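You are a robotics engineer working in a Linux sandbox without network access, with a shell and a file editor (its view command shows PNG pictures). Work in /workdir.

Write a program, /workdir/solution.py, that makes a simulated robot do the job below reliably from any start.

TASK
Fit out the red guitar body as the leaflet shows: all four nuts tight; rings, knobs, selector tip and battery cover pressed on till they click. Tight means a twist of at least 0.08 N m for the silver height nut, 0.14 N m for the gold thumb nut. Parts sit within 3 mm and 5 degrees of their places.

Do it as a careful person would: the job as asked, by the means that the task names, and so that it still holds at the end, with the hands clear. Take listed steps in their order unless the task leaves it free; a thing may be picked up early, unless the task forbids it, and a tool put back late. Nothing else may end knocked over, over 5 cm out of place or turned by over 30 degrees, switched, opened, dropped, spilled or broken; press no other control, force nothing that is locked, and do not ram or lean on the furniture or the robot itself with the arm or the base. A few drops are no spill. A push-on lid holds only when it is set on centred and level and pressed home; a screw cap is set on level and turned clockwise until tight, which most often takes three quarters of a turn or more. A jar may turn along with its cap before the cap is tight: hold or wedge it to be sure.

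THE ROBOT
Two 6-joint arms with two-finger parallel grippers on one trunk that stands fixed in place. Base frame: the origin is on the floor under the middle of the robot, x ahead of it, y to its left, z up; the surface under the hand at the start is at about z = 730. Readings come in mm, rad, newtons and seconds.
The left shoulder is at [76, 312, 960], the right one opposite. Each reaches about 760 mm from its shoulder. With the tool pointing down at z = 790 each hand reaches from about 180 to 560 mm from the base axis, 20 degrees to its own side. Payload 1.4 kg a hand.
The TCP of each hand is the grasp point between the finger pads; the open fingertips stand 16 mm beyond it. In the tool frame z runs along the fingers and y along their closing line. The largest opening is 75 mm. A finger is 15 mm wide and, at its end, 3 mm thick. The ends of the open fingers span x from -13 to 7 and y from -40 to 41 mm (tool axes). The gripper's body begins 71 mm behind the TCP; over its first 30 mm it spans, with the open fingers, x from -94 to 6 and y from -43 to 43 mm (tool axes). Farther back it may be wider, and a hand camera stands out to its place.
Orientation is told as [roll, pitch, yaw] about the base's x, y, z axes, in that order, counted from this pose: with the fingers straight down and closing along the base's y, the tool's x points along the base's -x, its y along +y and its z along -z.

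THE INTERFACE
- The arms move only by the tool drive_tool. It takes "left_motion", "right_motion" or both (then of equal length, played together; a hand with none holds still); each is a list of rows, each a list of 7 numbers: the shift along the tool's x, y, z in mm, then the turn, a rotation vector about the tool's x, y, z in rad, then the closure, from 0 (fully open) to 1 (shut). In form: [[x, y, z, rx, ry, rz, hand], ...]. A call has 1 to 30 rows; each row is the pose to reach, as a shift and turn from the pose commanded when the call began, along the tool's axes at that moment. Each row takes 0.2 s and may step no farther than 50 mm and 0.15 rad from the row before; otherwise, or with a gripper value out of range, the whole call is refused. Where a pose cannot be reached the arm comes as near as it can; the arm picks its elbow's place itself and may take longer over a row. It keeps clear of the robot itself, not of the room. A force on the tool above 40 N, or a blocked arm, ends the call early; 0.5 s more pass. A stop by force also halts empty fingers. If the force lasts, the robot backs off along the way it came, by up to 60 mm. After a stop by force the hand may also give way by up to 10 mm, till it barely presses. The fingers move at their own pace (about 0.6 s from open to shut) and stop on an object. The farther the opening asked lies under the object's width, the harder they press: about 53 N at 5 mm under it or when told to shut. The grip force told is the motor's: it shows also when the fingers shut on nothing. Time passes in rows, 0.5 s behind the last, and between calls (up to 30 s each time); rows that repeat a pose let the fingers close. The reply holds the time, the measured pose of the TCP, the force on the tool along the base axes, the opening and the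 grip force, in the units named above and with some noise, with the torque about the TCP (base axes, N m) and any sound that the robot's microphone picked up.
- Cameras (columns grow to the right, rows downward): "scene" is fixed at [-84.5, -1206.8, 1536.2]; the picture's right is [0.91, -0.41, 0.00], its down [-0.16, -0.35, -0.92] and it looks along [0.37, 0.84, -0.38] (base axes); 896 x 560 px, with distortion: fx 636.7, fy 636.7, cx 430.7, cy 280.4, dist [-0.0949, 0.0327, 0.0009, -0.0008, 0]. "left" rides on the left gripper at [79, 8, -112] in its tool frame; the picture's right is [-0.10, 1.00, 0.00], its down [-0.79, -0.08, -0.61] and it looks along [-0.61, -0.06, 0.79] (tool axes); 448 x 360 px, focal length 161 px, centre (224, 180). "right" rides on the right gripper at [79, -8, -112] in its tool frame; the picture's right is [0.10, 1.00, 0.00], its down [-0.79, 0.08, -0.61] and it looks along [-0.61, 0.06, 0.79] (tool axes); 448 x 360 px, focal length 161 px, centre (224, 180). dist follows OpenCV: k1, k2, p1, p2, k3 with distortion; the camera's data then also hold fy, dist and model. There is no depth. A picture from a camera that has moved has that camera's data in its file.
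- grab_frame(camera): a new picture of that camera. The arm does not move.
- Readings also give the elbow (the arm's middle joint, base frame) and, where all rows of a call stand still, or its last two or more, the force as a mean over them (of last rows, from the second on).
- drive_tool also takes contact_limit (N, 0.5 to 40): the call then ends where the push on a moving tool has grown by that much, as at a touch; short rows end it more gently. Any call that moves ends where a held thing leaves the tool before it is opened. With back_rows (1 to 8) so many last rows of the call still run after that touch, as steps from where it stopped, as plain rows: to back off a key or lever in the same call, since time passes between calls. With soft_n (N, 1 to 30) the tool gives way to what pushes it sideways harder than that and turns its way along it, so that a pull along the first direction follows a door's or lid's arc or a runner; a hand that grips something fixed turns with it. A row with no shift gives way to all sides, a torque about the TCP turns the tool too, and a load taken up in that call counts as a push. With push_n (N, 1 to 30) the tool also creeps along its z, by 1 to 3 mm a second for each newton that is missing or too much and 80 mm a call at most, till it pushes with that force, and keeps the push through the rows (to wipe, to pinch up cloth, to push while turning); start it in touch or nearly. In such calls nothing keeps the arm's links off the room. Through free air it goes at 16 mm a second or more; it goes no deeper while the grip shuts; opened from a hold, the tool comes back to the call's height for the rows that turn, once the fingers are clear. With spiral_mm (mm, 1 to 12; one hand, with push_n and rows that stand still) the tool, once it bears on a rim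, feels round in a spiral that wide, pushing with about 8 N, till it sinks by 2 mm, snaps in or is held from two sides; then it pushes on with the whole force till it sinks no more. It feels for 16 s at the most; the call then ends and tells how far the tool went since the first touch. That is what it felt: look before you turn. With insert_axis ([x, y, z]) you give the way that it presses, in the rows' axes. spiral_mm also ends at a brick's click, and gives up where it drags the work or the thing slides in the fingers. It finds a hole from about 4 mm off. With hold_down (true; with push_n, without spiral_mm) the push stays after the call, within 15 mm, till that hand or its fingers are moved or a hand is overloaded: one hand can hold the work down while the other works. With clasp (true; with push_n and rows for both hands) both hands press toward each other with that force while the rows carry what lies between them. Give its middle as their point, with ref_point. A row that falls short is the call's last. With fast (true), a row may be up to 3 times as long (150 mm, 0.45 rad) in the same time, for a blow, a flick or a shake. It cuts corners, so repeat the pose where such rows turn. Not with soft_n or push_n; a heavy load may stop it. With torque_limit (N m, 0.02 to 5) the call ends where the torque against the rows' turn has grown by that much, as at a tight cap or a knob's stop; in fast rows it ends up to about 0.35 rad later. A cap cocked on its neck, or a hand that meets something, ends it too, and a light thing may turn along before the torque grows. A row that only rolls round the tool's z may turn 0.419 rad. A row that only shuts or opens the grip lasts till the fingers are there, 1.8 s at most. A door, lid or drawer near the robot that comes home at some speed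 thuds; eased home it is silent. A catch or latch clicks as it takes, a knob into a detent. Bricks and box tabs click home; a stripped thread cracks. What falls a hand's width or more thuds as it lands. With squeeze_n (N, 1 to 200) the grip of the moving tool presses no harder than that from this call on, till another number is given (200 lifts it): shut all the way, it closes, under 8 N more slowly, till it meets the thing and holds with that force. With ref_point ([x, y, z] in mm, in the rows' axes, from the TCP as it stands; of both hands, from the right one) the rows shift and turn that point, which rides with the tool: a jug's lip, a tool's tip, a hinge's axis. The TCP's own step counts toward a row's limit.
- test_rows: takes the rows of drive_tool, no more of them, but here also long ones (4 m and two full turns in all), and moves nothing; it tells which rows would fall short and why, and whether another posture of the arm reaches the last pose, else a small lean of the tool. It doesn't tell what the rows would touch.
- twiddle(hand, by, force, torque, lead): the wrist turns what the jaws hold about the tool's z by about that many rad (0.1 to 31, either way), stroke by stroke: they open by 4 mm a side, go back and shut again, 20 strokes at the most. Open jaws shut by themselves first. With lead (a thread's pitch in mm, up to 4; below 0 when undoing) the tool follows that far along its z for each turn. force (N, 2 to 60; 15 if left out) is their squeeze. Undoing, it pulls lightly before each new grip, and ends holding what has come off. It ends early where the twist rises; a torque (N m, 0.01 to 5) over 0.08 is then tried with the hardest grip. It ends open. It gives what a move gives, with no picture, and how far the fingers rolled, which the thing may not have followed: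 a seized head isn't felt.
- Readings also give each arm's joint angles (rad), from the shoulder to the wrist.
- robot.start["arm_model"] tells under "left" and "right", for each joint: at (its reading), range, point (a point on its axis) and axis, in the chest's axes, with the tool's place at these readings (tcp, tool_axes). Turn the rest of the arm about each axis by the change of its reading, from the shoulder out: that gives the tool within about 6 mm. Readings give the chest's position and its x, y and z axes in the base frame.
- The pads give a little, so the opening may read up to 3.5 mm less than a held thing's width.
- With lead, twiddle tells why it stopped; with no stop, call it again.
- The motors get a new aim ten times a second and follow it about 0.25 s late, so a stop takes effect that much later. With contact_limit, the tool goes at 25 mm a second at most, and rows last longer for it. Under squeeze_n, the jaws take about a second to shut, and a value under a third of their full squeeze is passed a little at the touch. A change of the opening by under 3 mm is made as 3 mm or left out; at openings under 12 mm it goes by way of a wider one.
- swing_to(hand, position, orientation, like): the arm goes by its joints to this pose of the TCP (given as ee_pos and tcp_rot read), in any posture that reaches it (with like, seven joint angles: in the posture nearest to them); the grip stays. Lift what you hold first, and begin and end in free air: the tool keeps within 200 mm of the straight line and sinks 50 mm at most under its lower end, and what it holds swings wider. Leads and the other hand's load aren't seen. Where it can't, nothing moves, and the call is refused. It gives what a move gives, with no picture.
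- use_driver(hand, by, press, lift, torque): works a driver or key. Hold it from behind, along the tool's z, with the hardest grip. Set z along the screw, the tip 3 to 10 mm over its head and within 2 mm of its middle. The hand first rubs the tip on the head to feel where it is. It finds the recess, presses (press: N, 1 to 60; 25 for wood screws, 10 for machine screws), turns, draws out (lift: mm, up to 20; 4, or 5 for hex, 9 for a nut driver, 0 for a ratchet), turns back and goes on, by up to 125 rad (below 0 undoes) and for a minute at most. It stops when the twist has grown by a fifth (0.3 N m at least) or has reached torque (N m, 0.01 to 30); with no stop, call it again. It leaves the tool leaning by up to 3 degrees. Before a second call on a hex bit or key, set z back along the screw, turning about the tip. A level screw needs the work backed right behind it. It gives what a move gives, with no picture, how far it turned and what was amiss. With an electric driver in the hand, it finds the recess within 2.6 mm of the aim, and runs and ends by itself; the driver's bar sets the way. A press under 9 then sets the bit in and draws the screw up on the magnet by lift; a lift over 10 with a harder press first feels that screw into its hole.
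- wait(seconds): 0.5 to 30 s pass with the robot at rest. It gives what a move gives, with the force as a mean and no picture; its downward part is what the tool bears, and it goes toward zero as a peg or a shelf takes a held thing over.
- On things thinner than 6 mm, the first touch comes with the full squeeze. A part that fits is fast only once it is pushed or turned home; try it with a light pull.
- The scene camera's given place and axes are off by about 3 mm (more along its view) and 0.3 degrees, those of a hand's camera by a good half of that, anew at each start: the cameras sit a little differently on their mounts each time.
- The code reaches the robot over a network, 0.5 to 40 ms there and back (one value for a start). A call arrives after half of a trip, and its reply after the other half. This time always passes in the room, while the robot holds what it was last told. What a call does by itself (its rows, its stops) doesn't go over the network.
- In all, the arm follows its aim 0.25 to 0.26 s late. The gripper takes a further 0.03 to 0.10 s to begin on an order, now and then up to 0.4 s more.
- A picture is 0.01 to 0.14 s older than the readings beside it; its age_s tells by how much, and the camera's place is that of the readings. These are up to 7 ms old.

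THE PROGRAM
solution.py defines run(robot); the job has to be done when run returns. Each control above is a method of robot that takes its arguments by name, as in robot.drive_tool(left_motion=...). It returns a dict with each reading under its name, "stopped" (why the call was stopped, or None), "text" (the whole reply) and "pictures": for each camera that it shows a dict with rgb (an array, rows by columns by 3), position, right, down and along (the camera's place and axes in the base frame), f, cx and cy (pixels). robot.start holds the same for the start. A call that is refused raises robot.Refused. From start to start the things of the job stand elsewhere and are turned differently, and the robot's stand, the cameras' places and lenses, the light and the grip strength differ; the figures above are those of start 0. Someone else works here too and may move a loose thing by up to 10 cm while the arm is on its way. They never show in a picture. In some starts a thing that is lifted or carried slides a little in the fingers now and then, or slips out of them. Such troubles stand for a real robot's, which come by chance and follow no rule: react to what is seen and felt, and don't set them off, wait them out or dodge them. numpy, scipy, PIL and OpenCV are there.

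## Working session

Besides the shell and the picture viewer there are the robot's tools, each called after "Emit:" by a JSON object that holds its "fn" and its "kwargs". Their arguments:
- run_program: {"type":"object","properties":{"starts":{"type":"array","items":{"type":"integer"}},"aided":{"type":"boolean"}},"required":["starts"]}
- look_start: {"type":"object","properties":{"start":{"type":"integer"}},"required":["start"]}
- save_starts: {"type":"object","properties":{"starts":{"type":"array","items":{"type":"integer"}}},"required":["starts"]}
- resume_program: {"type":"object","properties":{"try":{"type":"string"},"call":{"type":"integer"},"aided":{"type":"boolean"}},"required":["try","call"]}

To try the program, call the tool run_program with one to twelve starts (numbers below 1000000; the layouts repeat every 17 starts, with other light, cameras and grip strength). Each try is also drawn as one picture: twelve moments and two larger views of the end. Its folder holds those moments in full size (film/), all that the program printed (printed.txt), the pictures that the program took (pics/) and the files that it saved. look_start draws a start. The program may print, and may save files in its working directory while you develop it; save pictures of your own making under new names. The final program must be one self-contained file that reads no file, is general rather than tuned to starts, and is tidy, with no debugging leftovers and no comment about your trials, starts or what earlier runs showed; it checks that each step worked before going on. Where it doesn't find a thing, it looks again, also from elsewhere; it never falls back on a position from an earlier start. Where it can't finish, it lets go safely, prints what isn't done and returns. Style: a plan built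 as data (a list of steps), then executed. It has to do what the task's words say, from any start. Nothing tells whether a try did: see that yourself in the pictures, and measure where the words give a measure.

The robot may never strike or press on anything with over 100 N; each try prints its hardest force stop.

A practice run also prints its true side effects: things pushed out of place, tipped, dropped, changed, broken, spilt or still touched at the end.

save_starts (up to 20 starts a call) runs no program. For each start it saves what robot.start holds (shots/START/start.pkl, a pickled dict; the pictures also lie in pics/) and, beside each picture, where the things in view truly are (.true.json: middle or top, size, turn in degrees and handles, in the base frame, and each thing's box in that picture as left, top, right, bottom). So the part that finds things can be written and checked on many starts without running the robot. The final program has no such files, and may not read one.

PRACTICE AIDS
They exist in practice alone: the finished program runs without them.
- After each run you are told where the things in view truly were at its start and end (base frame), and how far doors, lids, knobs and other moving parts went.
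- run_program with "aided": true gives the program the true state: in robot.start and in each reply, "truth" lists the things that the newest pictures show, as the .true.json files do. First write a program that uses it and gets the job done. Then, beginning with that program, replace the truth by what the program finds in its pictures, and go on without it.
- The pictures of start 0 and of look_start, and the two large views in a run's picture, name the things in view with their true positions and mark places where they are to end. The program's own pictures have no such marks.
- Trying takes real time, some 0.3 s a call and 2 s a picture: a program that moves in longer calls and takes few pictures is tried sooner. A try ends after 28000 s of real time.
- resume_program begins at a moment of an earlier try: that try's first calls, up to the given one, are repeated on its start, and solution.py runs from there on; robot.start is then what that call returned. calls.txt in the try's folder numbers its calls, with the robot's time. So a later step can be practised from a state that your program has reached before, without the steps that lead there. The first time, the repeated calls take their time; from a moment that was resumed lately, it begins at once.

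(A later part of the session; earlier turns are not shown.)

```bash
cd /workdir && ls && wc -l dev/*.py && tail -3 tmp/net4.log
```

```text
b.sh
bak
build.py
data
dev
dev_028
dev_030
dev_ctx6
exp
label.py
label2.py
label3.py
label4.py
lib.py
net.py
off.py
pack.py
pics
r.sh
rl.py
runs
shots
solution.py
start0
tmp
tools.py
truthlist.py
vl.py
   242 dev/10_geom.py
   162 dev/20_shapes.py
   202 dev/25_kinds.py
   148 dev/30_fit.py
   189 dev/40_arm.py
   276 dev/45_hand.py
    75 dev/50_body.py
   223 dev/55_plan.py
   215 dev/60_see.py
   537 dev/70_act.py
    81 dev/80_job.py
   835 dev/95_weights.py
    28 dev/base0.py
    73 dev/base1.py
    25 dev/kin0.py
  3311 total
45000 5931s loss 0.1649 up 0.122 [0.99 0.82 0.7  0.82 0.7  0.91 0.92 0.82 0.85 0.74 0.78 0.75 0.55 0.73]
50000 6385s loss 0.1748 up 0.184 [0.99 0.82 0.65 0.83 0.69 0.92 0.91 0.82 0.87 0.78 0.81 0.84 0.61 0.77]
55000 6832s loss 0.1656 up 0.168 [0.99 0.83 0.66 0.85 0.75 0.92 0.91 0.82 0.83 0.77 0.78 0.75 0.58 0.75]
```

```bash
cd /workdir && cat dev/70_act.py
```

```text
# ---------------------------------------------------------------- handling the parts

HOVER = 42.0  # how far over a grasp the hand takes its last look
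NUT_TURNS = 6  # from the first thread to the stop
FREE_TWIST = 0.17  # about the most (N m) that the joints' friction adds to the twist that is read
SIDE_VIEWS = ((-30, 0, 230, 0.3, 0.9, 0), (-60, 0, 210, 0.1, 1.5, 0.3), (0, -30, 210, 0.6, 0.4, -0.3),
              (-40, 0, 200, 0, -0.5, 0.3), (-30, 0, 220, 0.4, -1.4, -0.1), (-60, -20, 190, 0.7, -0.3, 0.1))
SURVEY = ((0, -190), (220, -140), (430, -140), (430, 90), (240, 90), (60, 140))  # mirrored for the left hand


class Bench:
    """The two hands, what is known of the parts, and the skills to handle them."""

    def __init__(self, robot):
        self.hands = [Hand(robot, side) for side in ("left", "right")]
        self.parts, self.busy, self.chart, self.bare = [], None, None, Ground([])
        self.body_marks = {name: (shape, np.eye(4)) for name, shape in {**POCKETS, "posts": POSTS}.items()}
        self.fixed_marks = [(BOARD_EDGE, np.eye(4)), *self.body_marks.values()]
        self.shift = np.eye(4)  # how far the body has moved between its pegs
        self.trying, self.failed = None, []  # tool poses
        self.doubts = []  # the kinds and places that a close look did not bear out

    @property
    def clicks(self):
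        return sum(hand.clicks for hand in self.hands)

    def ground(self, part):
        """Everything but this part and what else it may have been taken for."""
        return Ground([other for other in self.parts if other is not part and (
            other.fitted or np.linalg.norm(other.place - part.place) > 0.6 * (other.kind.girth + part.kind.girth))], self.failed)

    def loosen(self, shift):
        for hand in self.hands:
            hand.geometry.loosen(shift)

    def use(self, hand):
        """Get the other hand out of the way."""
        if self.busy not in (None, hand):
            self.busy.travel(PARKED, 0)
        self.busy = hand

    # Looking

    def screens(self):
        return FIXTURES + [(part.kind.shape, part.pose) for part in self.parts if part.fitted]

    def look(self, hand):
        """A picture that puts the hand into the frame of the board."""
        view = hand.look()
        learn_from(hand, view, self.fixed_marks, self.screens())
        return view

    def look_at_body(self, hand):
        """A picture that puts the hand into the frame of the body."""
        view = hand.look()
        found = learn_from(hand, view, list(self.body_marks.values()), self.screens(), self.shift, BODY_PLAY)
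        if found is not None:
            self.shift = levelled(found, 0)
        return view

    def watch(self, hand, keep=None):
        """Look, and bring the list of the loose parts, but for one to keep, in line with what is seen."""
        view = self.look(hand)
        self.chart.add(view, self.screens())
        earlier, self.parts = self.parts, [part for part in self.parts if part.fitted or part is keep]
        for kind in KINDS:
            taken = [part.place for part in self.parts if part.kind is kind]
            spare = min(2, sum(other is kind for other, _ in self.doubts))
            for spot in self.chart.spots(kind, taken, kind.count - len(taken) + spare):
                same = [part for part in earlier if part.kind is kind and part not in self.parts
                        and np.linalg.norm((part.place - spot)[:2]) < 14 + 0.3 * kind.radius]
                part = same[0] if same else Part(kind, resting(kind, np.eye(3), spot))
                distance = np.linalg.norm(view.eye - spot)
                if distance < min(0.75 * part.seen_at, 330) and view.shows(spot[None] + 7 * Z, 12)[0]:
                    part.pose, part.seen_at = locate(kind, [view], self.bare, spot, False)[1], distance
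                self.parts.append(part)
        return view

    def face(self, hand, target, distance, *angles, floor=SAFE_Z):
        """Turn a hand's camera on a spot; False if the arm can't."""
        goal = hand.reachable_gaze(np.array(target, float), distance, *angles, floor=floor)
        if goal is not None:
            self.use(hand)
            hand.opening = FULL_OPENING
            hand.travel(goal, 4)
        return goal is not None

    def watch_spot(self, hand, *how, **options):
        return self.watch(hand) if self.face(hand, *how, **options) else None

    def survey(self, hand, turn=0.0):
        for x, y in SURVEY:
            self.watch_spot(hand, (-hand.chain.mirror * x, y, BOARD_Z - BODY_Z), 240, 0.1, turn)

    def start_up(self):
        """Let each arm learn where it truly is over the body, and find the parts."""
        for hand in sorted(self.hands, key=lambda hand: hand.q[0]):
            hand.travel(PARKED, 0)
        for hand in self.hands:
            self.use(hand)
            hand.relax()
            hand.geometry.fit_mount([hand.robot.start["pictures"][hand.side]], FULL_OPENING)
            find_body(hand, self.fixed_marks)
            hand.ground, self.chart = self.bare, self.chart or Chart(self.bare, hand.geometry.body)
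            for x, y, *how in SIDE_VIEWS:
                self.watch_spot(hand, (x, y, 0), *how)
            self.survey(hand)
        del self.fixed_marks[1:]
        self.loosen(0)

    def nearest_hand(self, place):
        return min(self.hands, key=lambda hand: np.linalg.norm(place - hand.shoulder) - 60 * (hand is self.busy))

    def find(self, kind, near=None):
        """A loose part of this kind; if none is known, the bench is searched again from other sides."""
        def doubts(part):
            return sum(other is kind and np.linalg.norm(place - part.place) < 30 for other, place in self.doubts)

        for turn in (0.9, -0.9, 0.0, None):
            loose = [part for part in self.parts if part.kind is kind and not part.fitted and doubts(part) < 4]
            if loose:
                return min(loose, key=lambda part: doubts(part) + (0 if near is None else min(np.linalg.norm(part.place - near) / 60, 1.5)))
            if turn is not None:
                say(f"  searching for the {kind.name}")
                self.chart.weight *= 0.1
                self.doubts = []
                for hand in sorted(self.hands, key=lambda hand: hand is not self.busy):
                    self.watch_spot(hand, (-40, 0, 0), 220, 0.1, turn)
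                    self.survey(hand, turn)
        raise Trouble(f"no {kind.name} was found")

    def examine(self, part, views, ground):
        """Find a loose part's pose in these views; False unless they all show it there."""
        kind = part.kind
        pose = locate(kind, views, ground, part.place)[1]
        likeness = np.array([Likeness(kind, [view], pose[:3, 3]).of(pose) for view in views])
        edges = np.array([fit([view], kind.shape, pose, spread(0.5, 0.01), (2,)).score for view in views])
        shown = ((likeness > max(0.15, 0.3 * likeness.max())) | (edges > 0.5)).all()
        shown &= (likeness + 2 * np.maximum(edges - 0.6, 0)).max() > 0.15
        note(tag="examine", kind=kind.name, spot=part.place.copy(), pose=pose, shown=shown, views=[(view.n, view.pose, view.tool) for view in views], parts=[(other.kind.name, other.pose) for other in self.parts if other.fitted])
        part.pose, part.seen_at = (pose, 0) if shown else (part.pose, 200)
        say(f"  seen {likeness.round(2).tolist()} {edges.round(2).tolist()} {pose[:3, 3]} T{np.degrees(angle(pose[:3, 2], Z)):.0f} {against_truth(self.busy, Part(kind, pose))}")
        return shown

    # Taking and setting down

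    def sight(self, step, goal, near, move_cost):
        """Look at a loose part from aside and from over it; gives the part and the move that takes it."""
        kind, hand, blocked = step.kind, None, 0
        for turn in (0.8, -0.8, 0.0) * 3:
            part = self.find(kind, near)
            if hand is None or np.linalg.norm(part.place - near) > 60:
                hand = self.nearest_hand(part.place)
            near, move = part.place, None
            views = [self.watch_spot(hand, near, 175, 0.0, turn, floor=near[2] + 45)]
            if views[0] is None:
                self.chart.forget(kind, near, kind.radius + 20)
                self.parts.remove(part)
            for _ in range(4):
                ground, planned = self.ground(part), part.pose
                if part not in self.parts:
                    break
                if not self.examine(part, views[-3:], ground):
                    if len(views) == 1 or not self.examine(part, views[-1:], ground):
                        self.doubts.append((kind, near))
                        break
                    del views[:-1]
                pose = kind.nearest(part.pose, planned)
                if move and apart(pose, planned, 25) < 2.5:
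                    move.tool = pose @ inv(planned) @ move.tool
                    return part, move
                earlier, move = move, plan_move(self.hands, ground, part, step, goal, hand, move_cost)
                if move is None:
                    blocked += 1
                    if blocked % 2 == 0:
                        near = self.slide(part)
                    break
                if move.hand is not hand:
                    hand = move.hand
                    break
                if earlier and apart(earlier.tool, move.tool) < 20:
                    return part, move
                hand.opening, self.trying = ground.opening(hand.geometry, move.tool, move.width), move.tool
                hand.travel(raised(move.tool, HOVER), 3)
                views.append(self.watch(hand, part))
        raise Trouble(f"no way was found to take the {kind.name}")

    def touch(self, hand, tool, look):
        """Set shut fingers on a thing."""
        self.use(hand)
        hand.opening, self.trying = 0.0, tool
        hand.travel(raised(tool, HOVER), 3)
        look(hand)
        hand.settle(raised(tool, 12), 1.5)
        hand.glide(tool)

    def slide(self, part):
        """Draw a part that can't be taken where it lies over the bench; gives where it should be then."""
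        ground = self.ground(part)
        shift = plan_slide(self.hands, ground, part)
        if shift is None:
            raise Trouble(f"there is no room to take the {part.kind.name}")
        _, hand, tool = plan_touch(self.hands, ground, top_of(part), shift)
        say(f"  slide by {shift} {hand.side} tilt {np.degrees(angle(tool[:3, 2], -Z)):.0f}")
        self.touch(hand, tool, self.look)
        for share in np.linspace(0, 1, int(np.linalg.norm(shift) / 40) + 2):
            miss = hand.glide(frame(share * shift) @ tool, 4 * (0.5 * unit(share * shift) - Z), shake=())
            say(f"    miss {miss[:3]} {reading(hand)}")
        hand.rise(HOVER)
        self.chart.forget(part.kind, part.place, part.kind.radius + 25)
        self.parts.remove(part)
        self.watch_spot(hand, part.place + shift, 230)
        return part.place + shift

    def pick(self, part, move):
        hand, self.trying = move.hand, move.tool
        hand.opening = self.ground(part).opening(hand.geometry, move.tool, move.width)
        miss = hand.come_down(move.tool, 20, 1.5)
        say(f"  {hand.side} tilt {np.degrees(angle(move.tool[:3, 2], -Z)):.0f} final {move.final} opening {hand.opening:.0f} miss {miss[:3]}")
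        if np.linalg.norm(miss) > 4:
            raise Trouble(f"the fingers did not get round the {part.kind.name}")
        hand.grip(0, squeeze_n=200)
        say(f"  width {hand.width} of {move.width}")
        if not -3.6 < hand.width - move.width < 2.5 or hand.width < 1:
            raise Trouble(f"the {part.kind.name} did not lie between the fingers as planned")
        hand.load, hand.hold = part, inv(move.tool) @ part.pose
        hand.hold[::2, 3] = (inv(hand.pose) @ part.pose)[::2, 3]
        hand.grasp = hand.hold
        self.chart.forget(part.kind, part.place, part.kind.radius + 25)
        hand.rise(35)
        self.trying = None
        self.refit_load(hand, self.look(hand))

    def refit_load(self, hand, view):
        """Bring the hold up to date with a picture; gives how far the load has moved in the fingers."""
        part, start, R = hand.load, view.tool @ hand.hold, view.tool[:3, :3]
        sight = unit(start[:3, 3] - view.eye)
        cov = in_axes(R, spread([1.2, 0.5, 1.2], [0.01, 0.02, 0.015]))
        cov[:3, :3] -= 0.9 * np.outer(cov[:3, :3] @ sight, cov[:3, :3] @ sight) / (sight @ cov[:3, :3] @ sight)
        result = fit([view], part.kind.shape, start, cov, (4, 3, 2), view.tool @ hand.grasp)
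        likeness, steps = Likeness(part.kind, [view], start[:3, 3]), RANDOM.normal(size=(300, 2))
        slid = evolve(likeness, Rotation.from_rotvec(steps[:, :1] * 0.15 * R[:, 1]).as_matrix() @ start[:3, :3],
                      start[:3, 3] + steps[:, 1:] * 4 * Z, 1.5 * Z, 0.06 * R[:, 1], (1.2, 1.2, 0.5, 0.5, 0.5), along=True)
        other = fit([view], part.kind.shape, slid, cov, (2, 2))
        gain = likeness.of(other.pose) - likeness.of(result.pose)
        if gain > 0.15 and other.score > result.score + 0.08 and other.found > 1.2 * result.found:
            result, hand.grasp = other, inv(view.tool) @ other.pose
        moved = apart(start, result.pose, part.kind.radius)
        note(tag="load", twist=twist_to(hand.hold, inv(view.tool) @ result.pose), score=result.score, pose=result.pose, view=view.pose, kind=part.kind.name)
        if result.score > 0.3:
            hand.hold = inv(view.tool) @ result.pose
        part.pose = view.tool @ hand.hold
        say(f"    load {result.score:.2f} found {result.found:.0f}/{other.found:.0f} value {likeness.of(result.pose):.2f} gain {gain:.2f} moved {moved:.1f} {against_truth(hand, part)}")
        return moved

    def put(self, hand, target):
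        """Set the load down on the bench, aslant if it has to be and will fall upright."""
        part = hand.load
        kind, ground = part.kind, self.ground(part)
        spot = np.r_[target[:2, 3], ground.height(target[:2, 3])]
        slants = np.linspace(-1, 1, 17) * kind.topple * (target[2, 2] > 0.9)
        turns = [target @ alike @ frame(R=rot(slant * hand.hold[1, :3])) for slant in slants for alike in kind.alike]
        tools = np.array([resting(kind, T[:3, :3], spot) for T in turns]) @ inv(hand.hold)
        cost, lift = pose_costs(hand, ground, tools, hand.width, 4, spare=0.02)
        cost += 5 * np.abs(slants).repeat(len(kind.alike))
        if not np.isfinite(cost.min()):
            raise Trouble(f"the {kind.name} can't be set down in this hold")
        tool = raised(tools[cost.argmin()], lift[cost.argmin()])
        self.trying = tool
        hand.travel(raised(tool, 28), 1)
        hand.settle(raised(tool, 14), 2.5)
        miss = hand.glide(tool)
        say(f"  put at {spot} tilt {np.degrees(angle(tool[:3, 2], -Z)):.0f} slant {np.degrees(slants[cost.argmin() // len(kind.alike)]):.0f} lift {lift[cost.argmin()]:.1f} miss {miss[:3]}")
        if miss[2] > 6:
            hand.rise(HOVER)
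            raise Trouble(f"something was in the way of setting the {kind.name} down")
        part.pose, part.seen_at, self.trying = resting(kind, target[:3, :3], spot), np.inf, None
        self.let_go(hand)
        self.chart.expect(part)
        hand.rise(HOVER)
        self.watch(hand)
        return spot

    def let_go(self, hand):
        part, hand.load = hand.load, None
        for opening in (hand.width + 5, self.ground(part).opening(hand.geometry, hand.pose, hand.width + 1)):
            hand.grip(opening)

    def fetch(self, step, goal):
        """Take a part in a hold in which it can be fitted, setting it down between holds if need be; gives the hand."""
        near = None
        for moves in range(7):
            part, move = self.sight(step, goal, near, MOVE_COST * (1 + moves))
            self.pick(part, move)
            if move.final:
                return move.hand
            near = self.put(move.hand, move.target)
        raise Trouble(f"no good hold of the {step.kind.name} was found")

    def recover(self):
        """After a trouble, rise clear, and set a part that is still held down on the bench."""
        hand = self.busy
        hand.relax()
        self.loosen(1.5)
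        if hand.load and hand.width < 1:
            say("  lost the load")
            self.parts.remove(hand.load)
            hand.load = None
        elif self.trying is not None:
            self.failed.append(self.trying)
        place, self.trying = hand.pose[:3, 3], None
        if hand.load is None and hand.opening == 0:
            hand.grip(hand.width + 2 * LEAST_ROOM, squeeze_n=200)
        with contextlib.suppress(Trouble):
            hand.rise(max(-hand.headroom(hand.pose), 5))
        if hand.load is None:
            self.watch_spot(hand, [*place[:2], BOARD_Z - BODY_Z], 230)
            return
        self.refit_load(hand, self.look(hand))
        targets = self.ground(hand.load).rests(hand.load.kind, hand.geometry.body)
        for target in sorted(targets, key=lambda T: np.linalg.norm(T[:3, 3] - place) - 300 * T[2, 2]):
            with contextlib.suppress(Trouble):
                if hand.load:
                    self.put(hand, target)

    # Fitting

    def refit_base(self, hand, view, part):
        cov = spread([1.0, 1.0, 0.3], [0.003, 0.003, 0.02]) + hand.geometry.doubt(hand.q, hand.lag, part.place)
        result = fit([view], part.kind.shape, part.pose, cov, (3, 2, 2), screens=self.screens())
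        note(tag="fit", score=result.score, pose=result.pose, view=view.pose, kind=part.kind.name)
        say(f"    base {result.score:.2f} {result.pose[:3, 3]}")
        return result.pose if result.score > 0.4 else part.pose

    def insert(self, hand, step, base):
        """Bring the load over its place and dab it on the rim, each time where the hole most likely is, till it sinks in."""
        part = hand.load
        tools = step.goal(base) @ part.kind.placings @ inv(hand.hold)
        cost, lift = pose_costs(hand, self.ground(part), tools, hand.width, step.drop + 1, spare=0.02)
        if not np.isfinite(cost.min()):
            raise Trouble(f"the {part.kind.name} can't be brought to its place in this hold")
        tool, lift = tools[cost.argmin()], lift[cost.argmin()]
        goal, self.trying = tool @ hand.hold, tool
        say(f"  fitting at tilt {np.degrees(angle(tool[:3, 2], -Z)):.0f} lift {lift:.1f}")

        def aim():
            view = self.look_at_body(hand)
            moved = self.refit_load(hand, view)
            shift = self.refit_base(hand, view, base) @ inv(base.pose) if base else np.eye(4)
            return frame(apply(shift, goal[:3, 3]), levelled(shift, 0)[:3, :3] @ goal[:3, :3]) @ inv(hand.hold), moved

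        top, enough, jams, clicks = step.entry, min(0.6 * step.entry, 5.0), 0, self.clicks
        shallow = top < 6  # such a part is known to be in only by its click, or against the rim's height as it was felt
        hand.travel(raised(tool, top + 24), 3)
        hand.settle(raised(aim()[0], top + 11), 2)
        grid = np.stack(np.meshgrid(*[np.arange(-6, 6.1, 0.25)] * 2), -1)
        far = (grid ** 2).sum(-1) - 0.5 * (grid @ tool[:2, 0]) ** 2
        belief = fresh = np.exp(-far / (2 * 1.1 ** 2)) + 0.08 * np.exp(-far / (2 * 2.5 ** 2))
        for attempt in range(24):
            tool, moved = aim()
            belief = fresh if moved > 2.5 else belief
            feeling = shallow and not step.clicks and attempt == 0
            offset = 4.5 * unit(tool[:2, 1]) if feeling else grid.reshape(-1, 2)[cv2.GaussianBlur(belief, (0, 0), 3).argmax()]
            landed, now = self.dab(hand, tool, offset, top)
            say(f"  dab {attempt} aim {offset} top {top:.1f} landed {landed} now {now}")
            entered = now[2] < top - enough and np.linalg.norm(now[:2]) < 7 and not feeling
            if step.clicks and self.clicks == clicks and (entered or shallow):
                hand.press(step.clicks)
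            if self.clicks > clicks:
                return
            jams += entered and not (shallow and step.clicks)
            if entered and not step.clicks and (self.sink(hand, tool, lift) or jams > 1):
                return
            belief = belief * (1 - 0.6 * np.exp(-(((grid - landed[:2]) ** 2).sum(-1) / 1.2 ** 2) ** 2))
            top = now[2] if feeling else max(top, min(now[2], top + 2))
            hand.glide(raised(hand.pose, tool[2, 3] + top + 9 - hand.pose[2, 3]), shake=())
            if jams > 4:
                break
        raise Trouble(f"the {part.kind.name} did not go in")

    def dab(self, hand, tool, offset, top):
        """Come down on one spot and stir; gives where the tool landed and where it got to, from its goal."""
        hand.settle(hand.over(frame(tool[:3, 3] + [*offset, top], tool[:3, :3]), 8), 1.0)
        clicks = self.clicks
        hand.dip(hand.pose[2, 3] - tool[2, 3] - top + 5)
        landed = now = twist_to(tool, hand.pose)[:3]
        for _ in range(4):
            if now[2] < top - 6 or self.clicks > clicks:
                break
            hand.wiggle()
            before, now = now, twist_to(tool, hand.pose)[:3]
            if before[2] - now[2] < 0.7:
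                break
        return landed, now

    def sink(self, hand, tool, lift):
        """Lower a load that has entered its hole, as far as the fingers can follow; False if it sticks."""
        goal = frame([*hand.pose[:2, 3], tool[2, 3] + lift], tool[:3, :3])
        left = hand.glide(raised(goal, -1.5))[2] - 1.5 if hand.pose[2, 3] > goal[2, 3] + 2 else 0
        for force in (2, 4, 6, 8):
            say(f"  sink left {left:.1f} {reading(hand)}")
            if left < 1.5:
                break
            hand.wiggle(force, 4)
            left = hand.pose[2, 3] - goal[2, 3]
        return left < 4

    def place(self, step):
        """Fetch a part, put it in its place, press it on if it is to click, and let go; gives the part."""
        base = next((part for part in self.parts if part.fitted and part.kind is step.on), None)
        hand = self.fetch(step, step.goal(base))
        self.doubts = []
        part, clicks = hand.load, self.clicks
        try:
            self.insert(hand, step, base)
        except Trouble:
            if not step.clicks or self.clicks <= clicks:
                raise
        part.pose = step.goal(base) if step.kind.round else step.kind.nearest(step.goal(base), hand.pose @ hand.hold)
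        part.seat, part.fitted, self.trying = frame(step.seat), True, None
        self.let_go(hand)
        hand.rise(HOVER)
        return part

    def inspect(self, part, home):
        """Where a part truly sits that should be at home, from one view or, in doubt, from more; None if it is not there."""
        hand, kind, views = self.busy, part.kind, []
        for turn in (None, 1.2, -1.2):
            if turn is None or self.face(hand, home[:3, 3], 150, 0.2, turn):
                views.append(self.look_at_body(hand))
                seated = fit(views, kind.shape, home, spread([1, 1, 0.5], [0.005, 0.005, 0.02]), (3, 2, 2), home, self.screens())
                others = [fit(views, kind.shape, raised(home, high), spread([1, 1, 4], [0.05, 0.05, 0.02]), (3, 2, 2), home,
                              self.screens()) for high in (3, 7, 12)]
                other = max(others, key=lambda result: result.found)
                best = other if other.score > seated.score + 0.1 and other.found > 1.15 * seated.found else seated
                note(tag="fit", score=best.score, pose=best.pose, view=views[-1].pose, kind=kind.name)
                say(f"  inspect {seated.score:.2f}/{other.score:.2f} found {seated.found:.0f}/{other.found:.0f} like {Likeness(kind, views, home[:3, 3]).of(best.pose):.2f} off {twist_to(home, best.pose) * [1, 1, 1, 57, 57, 57]} {truth_only(hand, part)}")
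                if best.score > 0.4 and sits(kind, best.pose, home):
                    break
        return best.pose if best.score > 0.4 or Likeness(kind, views, home[:3, 3]).of(best.pose) > 0 else None

    def poke(self, part, side):
        """Press on a part's top, toward this side, with shut fingers."""
        point = top_of(part, side)
        _, hand, tool = plan_touch(self.hands, self.ground(part), point)
        if hand is not None:
            say(f"  poke at {point} {hand.side} tilt {np.degrees(angle(tool[:3, 2], -Z)):.0f}")
            self.touch(hand, tool, self.look_at_body)
            hand.wiggle(5, 2)
            say(f"    felt {hand.pose[2, 3] - tool[2, 3]:.1f}")
            hand.rise(HOVER)
            hand.grip(40)

    def make_sure(self, part, step):
        """See that a part that has not clicked sits in its place; if not, help it down, or give it up as loose."""
        home = part.pose
        for side in (0 * X, X, -X, None):
            pose = home if step.clicks or part.turned else self.inspect(part, home)
            if pose is not None and sits(part.kind, pose, home):
                if step.covers:
                    part.pose = levelled(pose, home[2, 3])
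                    self.body_marks[step.covers] = (part.kind.shape, part.pose)
                return
            if pose is None or side is None:
                break
            uphill = unit(-pose[:3, 2] * [1, 1, 0] + 0.05 * side) * (pose[2, 2] < 0.997 or side.any())
            part.pose = pose
            try:
                self.poke(part, 0.6 * part.kind.radius * uphill)
            finally:
                part.pose = home
        self.parts.remove(part)
        raise Trouble(f"the {part.kind.name} did not come to sit in its place")

    def tighten(self, nut, step):
        """Screw a nut down, stroke by stroke, till it resists with more than its twist in two grips running."""
        plan = plan_stroke(self.hands, self.ground(nut), nut)
        if plan is None:
            raise Trouble(f"no way was found to turn the {nut.kind.name}")
        hand, tool, arc = plan
        centre, width, whole = nut.seat[:3, 3], nut.kind.pinches[0].width, 2 * np.pi * NUT_TURNS
        self.use(hand)
        hand.opening, self.trying = width + 2 * NUT_ROOM, tool
        hand.travel(raised(tool, HOVER), 3)
        say(f"  strokes {hand.side} tilt {np.degrees(angle(tool[:3, 2], -Z)):.0f} turn {np.degrees(arc):.0f}")
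        nut.turned, firm_grips = min(nut.turned, whole), 0
        for stroke in range(int(1.3 * whole / arc) + 4):
            if stroke % 3 == 0 or nut.turned > whole - 0.5:
                self.look_at_body(hand)
            high = step.thread * max(0, 1 - (nut.turned + arc / 2) / whole)
            start, nut.pose = raised(tool, high), raised(nut.seat, high)
            miss = hand.come_down(start, 13, 1.8)
            if np.linalg.norm(miss) > 5:
                raise Trouble(f"the fingers did not get round the {nut.kind.name}")
            hand.grip(0, squeeze_n=200)
            say(f"    miss {miss} w {hand.width} {truth_only(hand, nut)}")
            if abs(hand.width - width + 1.3) > 2.6:
                raise Trouble(f"the {nut.kind.name} was not between the fingers")
            made, firm = self.stroke(hand, nut, start, arc, step.twist, firm_grips)
            firm_grips = firm_grips + 1 if firm else 0
            hand.grip(width + 2 * NUT_ROOM)
            end = about(centre, -made) @ raised(start, 18)
            hand.glide(end, shake=(), step=8)
            if firm_grips >= (2 if nut.turned > 0.97 * whole else 4):
                hand.rise(HOVER - 18)
                self.loosen(1.5)
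                nut.pose, self.trying = nut.seat, None
                pose = None if nut.turned > 0.97 * whole else self.inspect(nut, nut.seat)
                if pose is None or pose[2, 3] < centre[2] + 2.5:
                    return
                raise Trouble(f"the {nut.kind.name} stuck before it was down")
            hand.circle(end, centre, made)
        raise Trouble(f"the {nut.kind.name} did not come tight")

    def stroke(self, hand, nut, start, arc, twist, wary):
        """Turn a gripped nut, in small steps near its stop; gives how far, and whether it resisted with the twist."""
        centre, width, made = nut.seat[:3, 3], hand.width, 0.0
        limit = np.percentile(nut.twists + 5 * [FREE_TWIST], 85) + twist + 0.06
        while made < arc - 0.1 and abs(hand.width - width) < 2:
            free = 2 * np.pi * NUT_TURNS - 1.0 - nut.turned
            slipping = abs(hand.width - width) > 0.6
            piece = min(0.2 if wary or slipping else np.clip(free, 0.2, 1.4), arc - made)
            felt = hand.circle(about(centre, -made) @ start, centre, -piece, 2.0)
            made, nut.turned = made + piece, nut.turned + piece
            say(f"    turned {nut.turned / 2 / np.pi:.2f} twist {felt:.2f} of {limit:.2f} w {hand.width} off {twist_to(about(centre, -made) @ start, hand.pose) * [1, 1, 1, 57, 57, 57]}")
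            if felt > limit:
                return made, True
            if free > 1.4:
                nut.twists.append(felt)
        return made, False


def sits(kind, pose, home):
    miss = twist_to(home, pose)
    return np.linalg.norm(miss[:3] * [0.7, 0.7, 1]) < 2.8 and np.linalg.norm(miss[3:]) < max(0.07, 2.2 / kind.radius)
```

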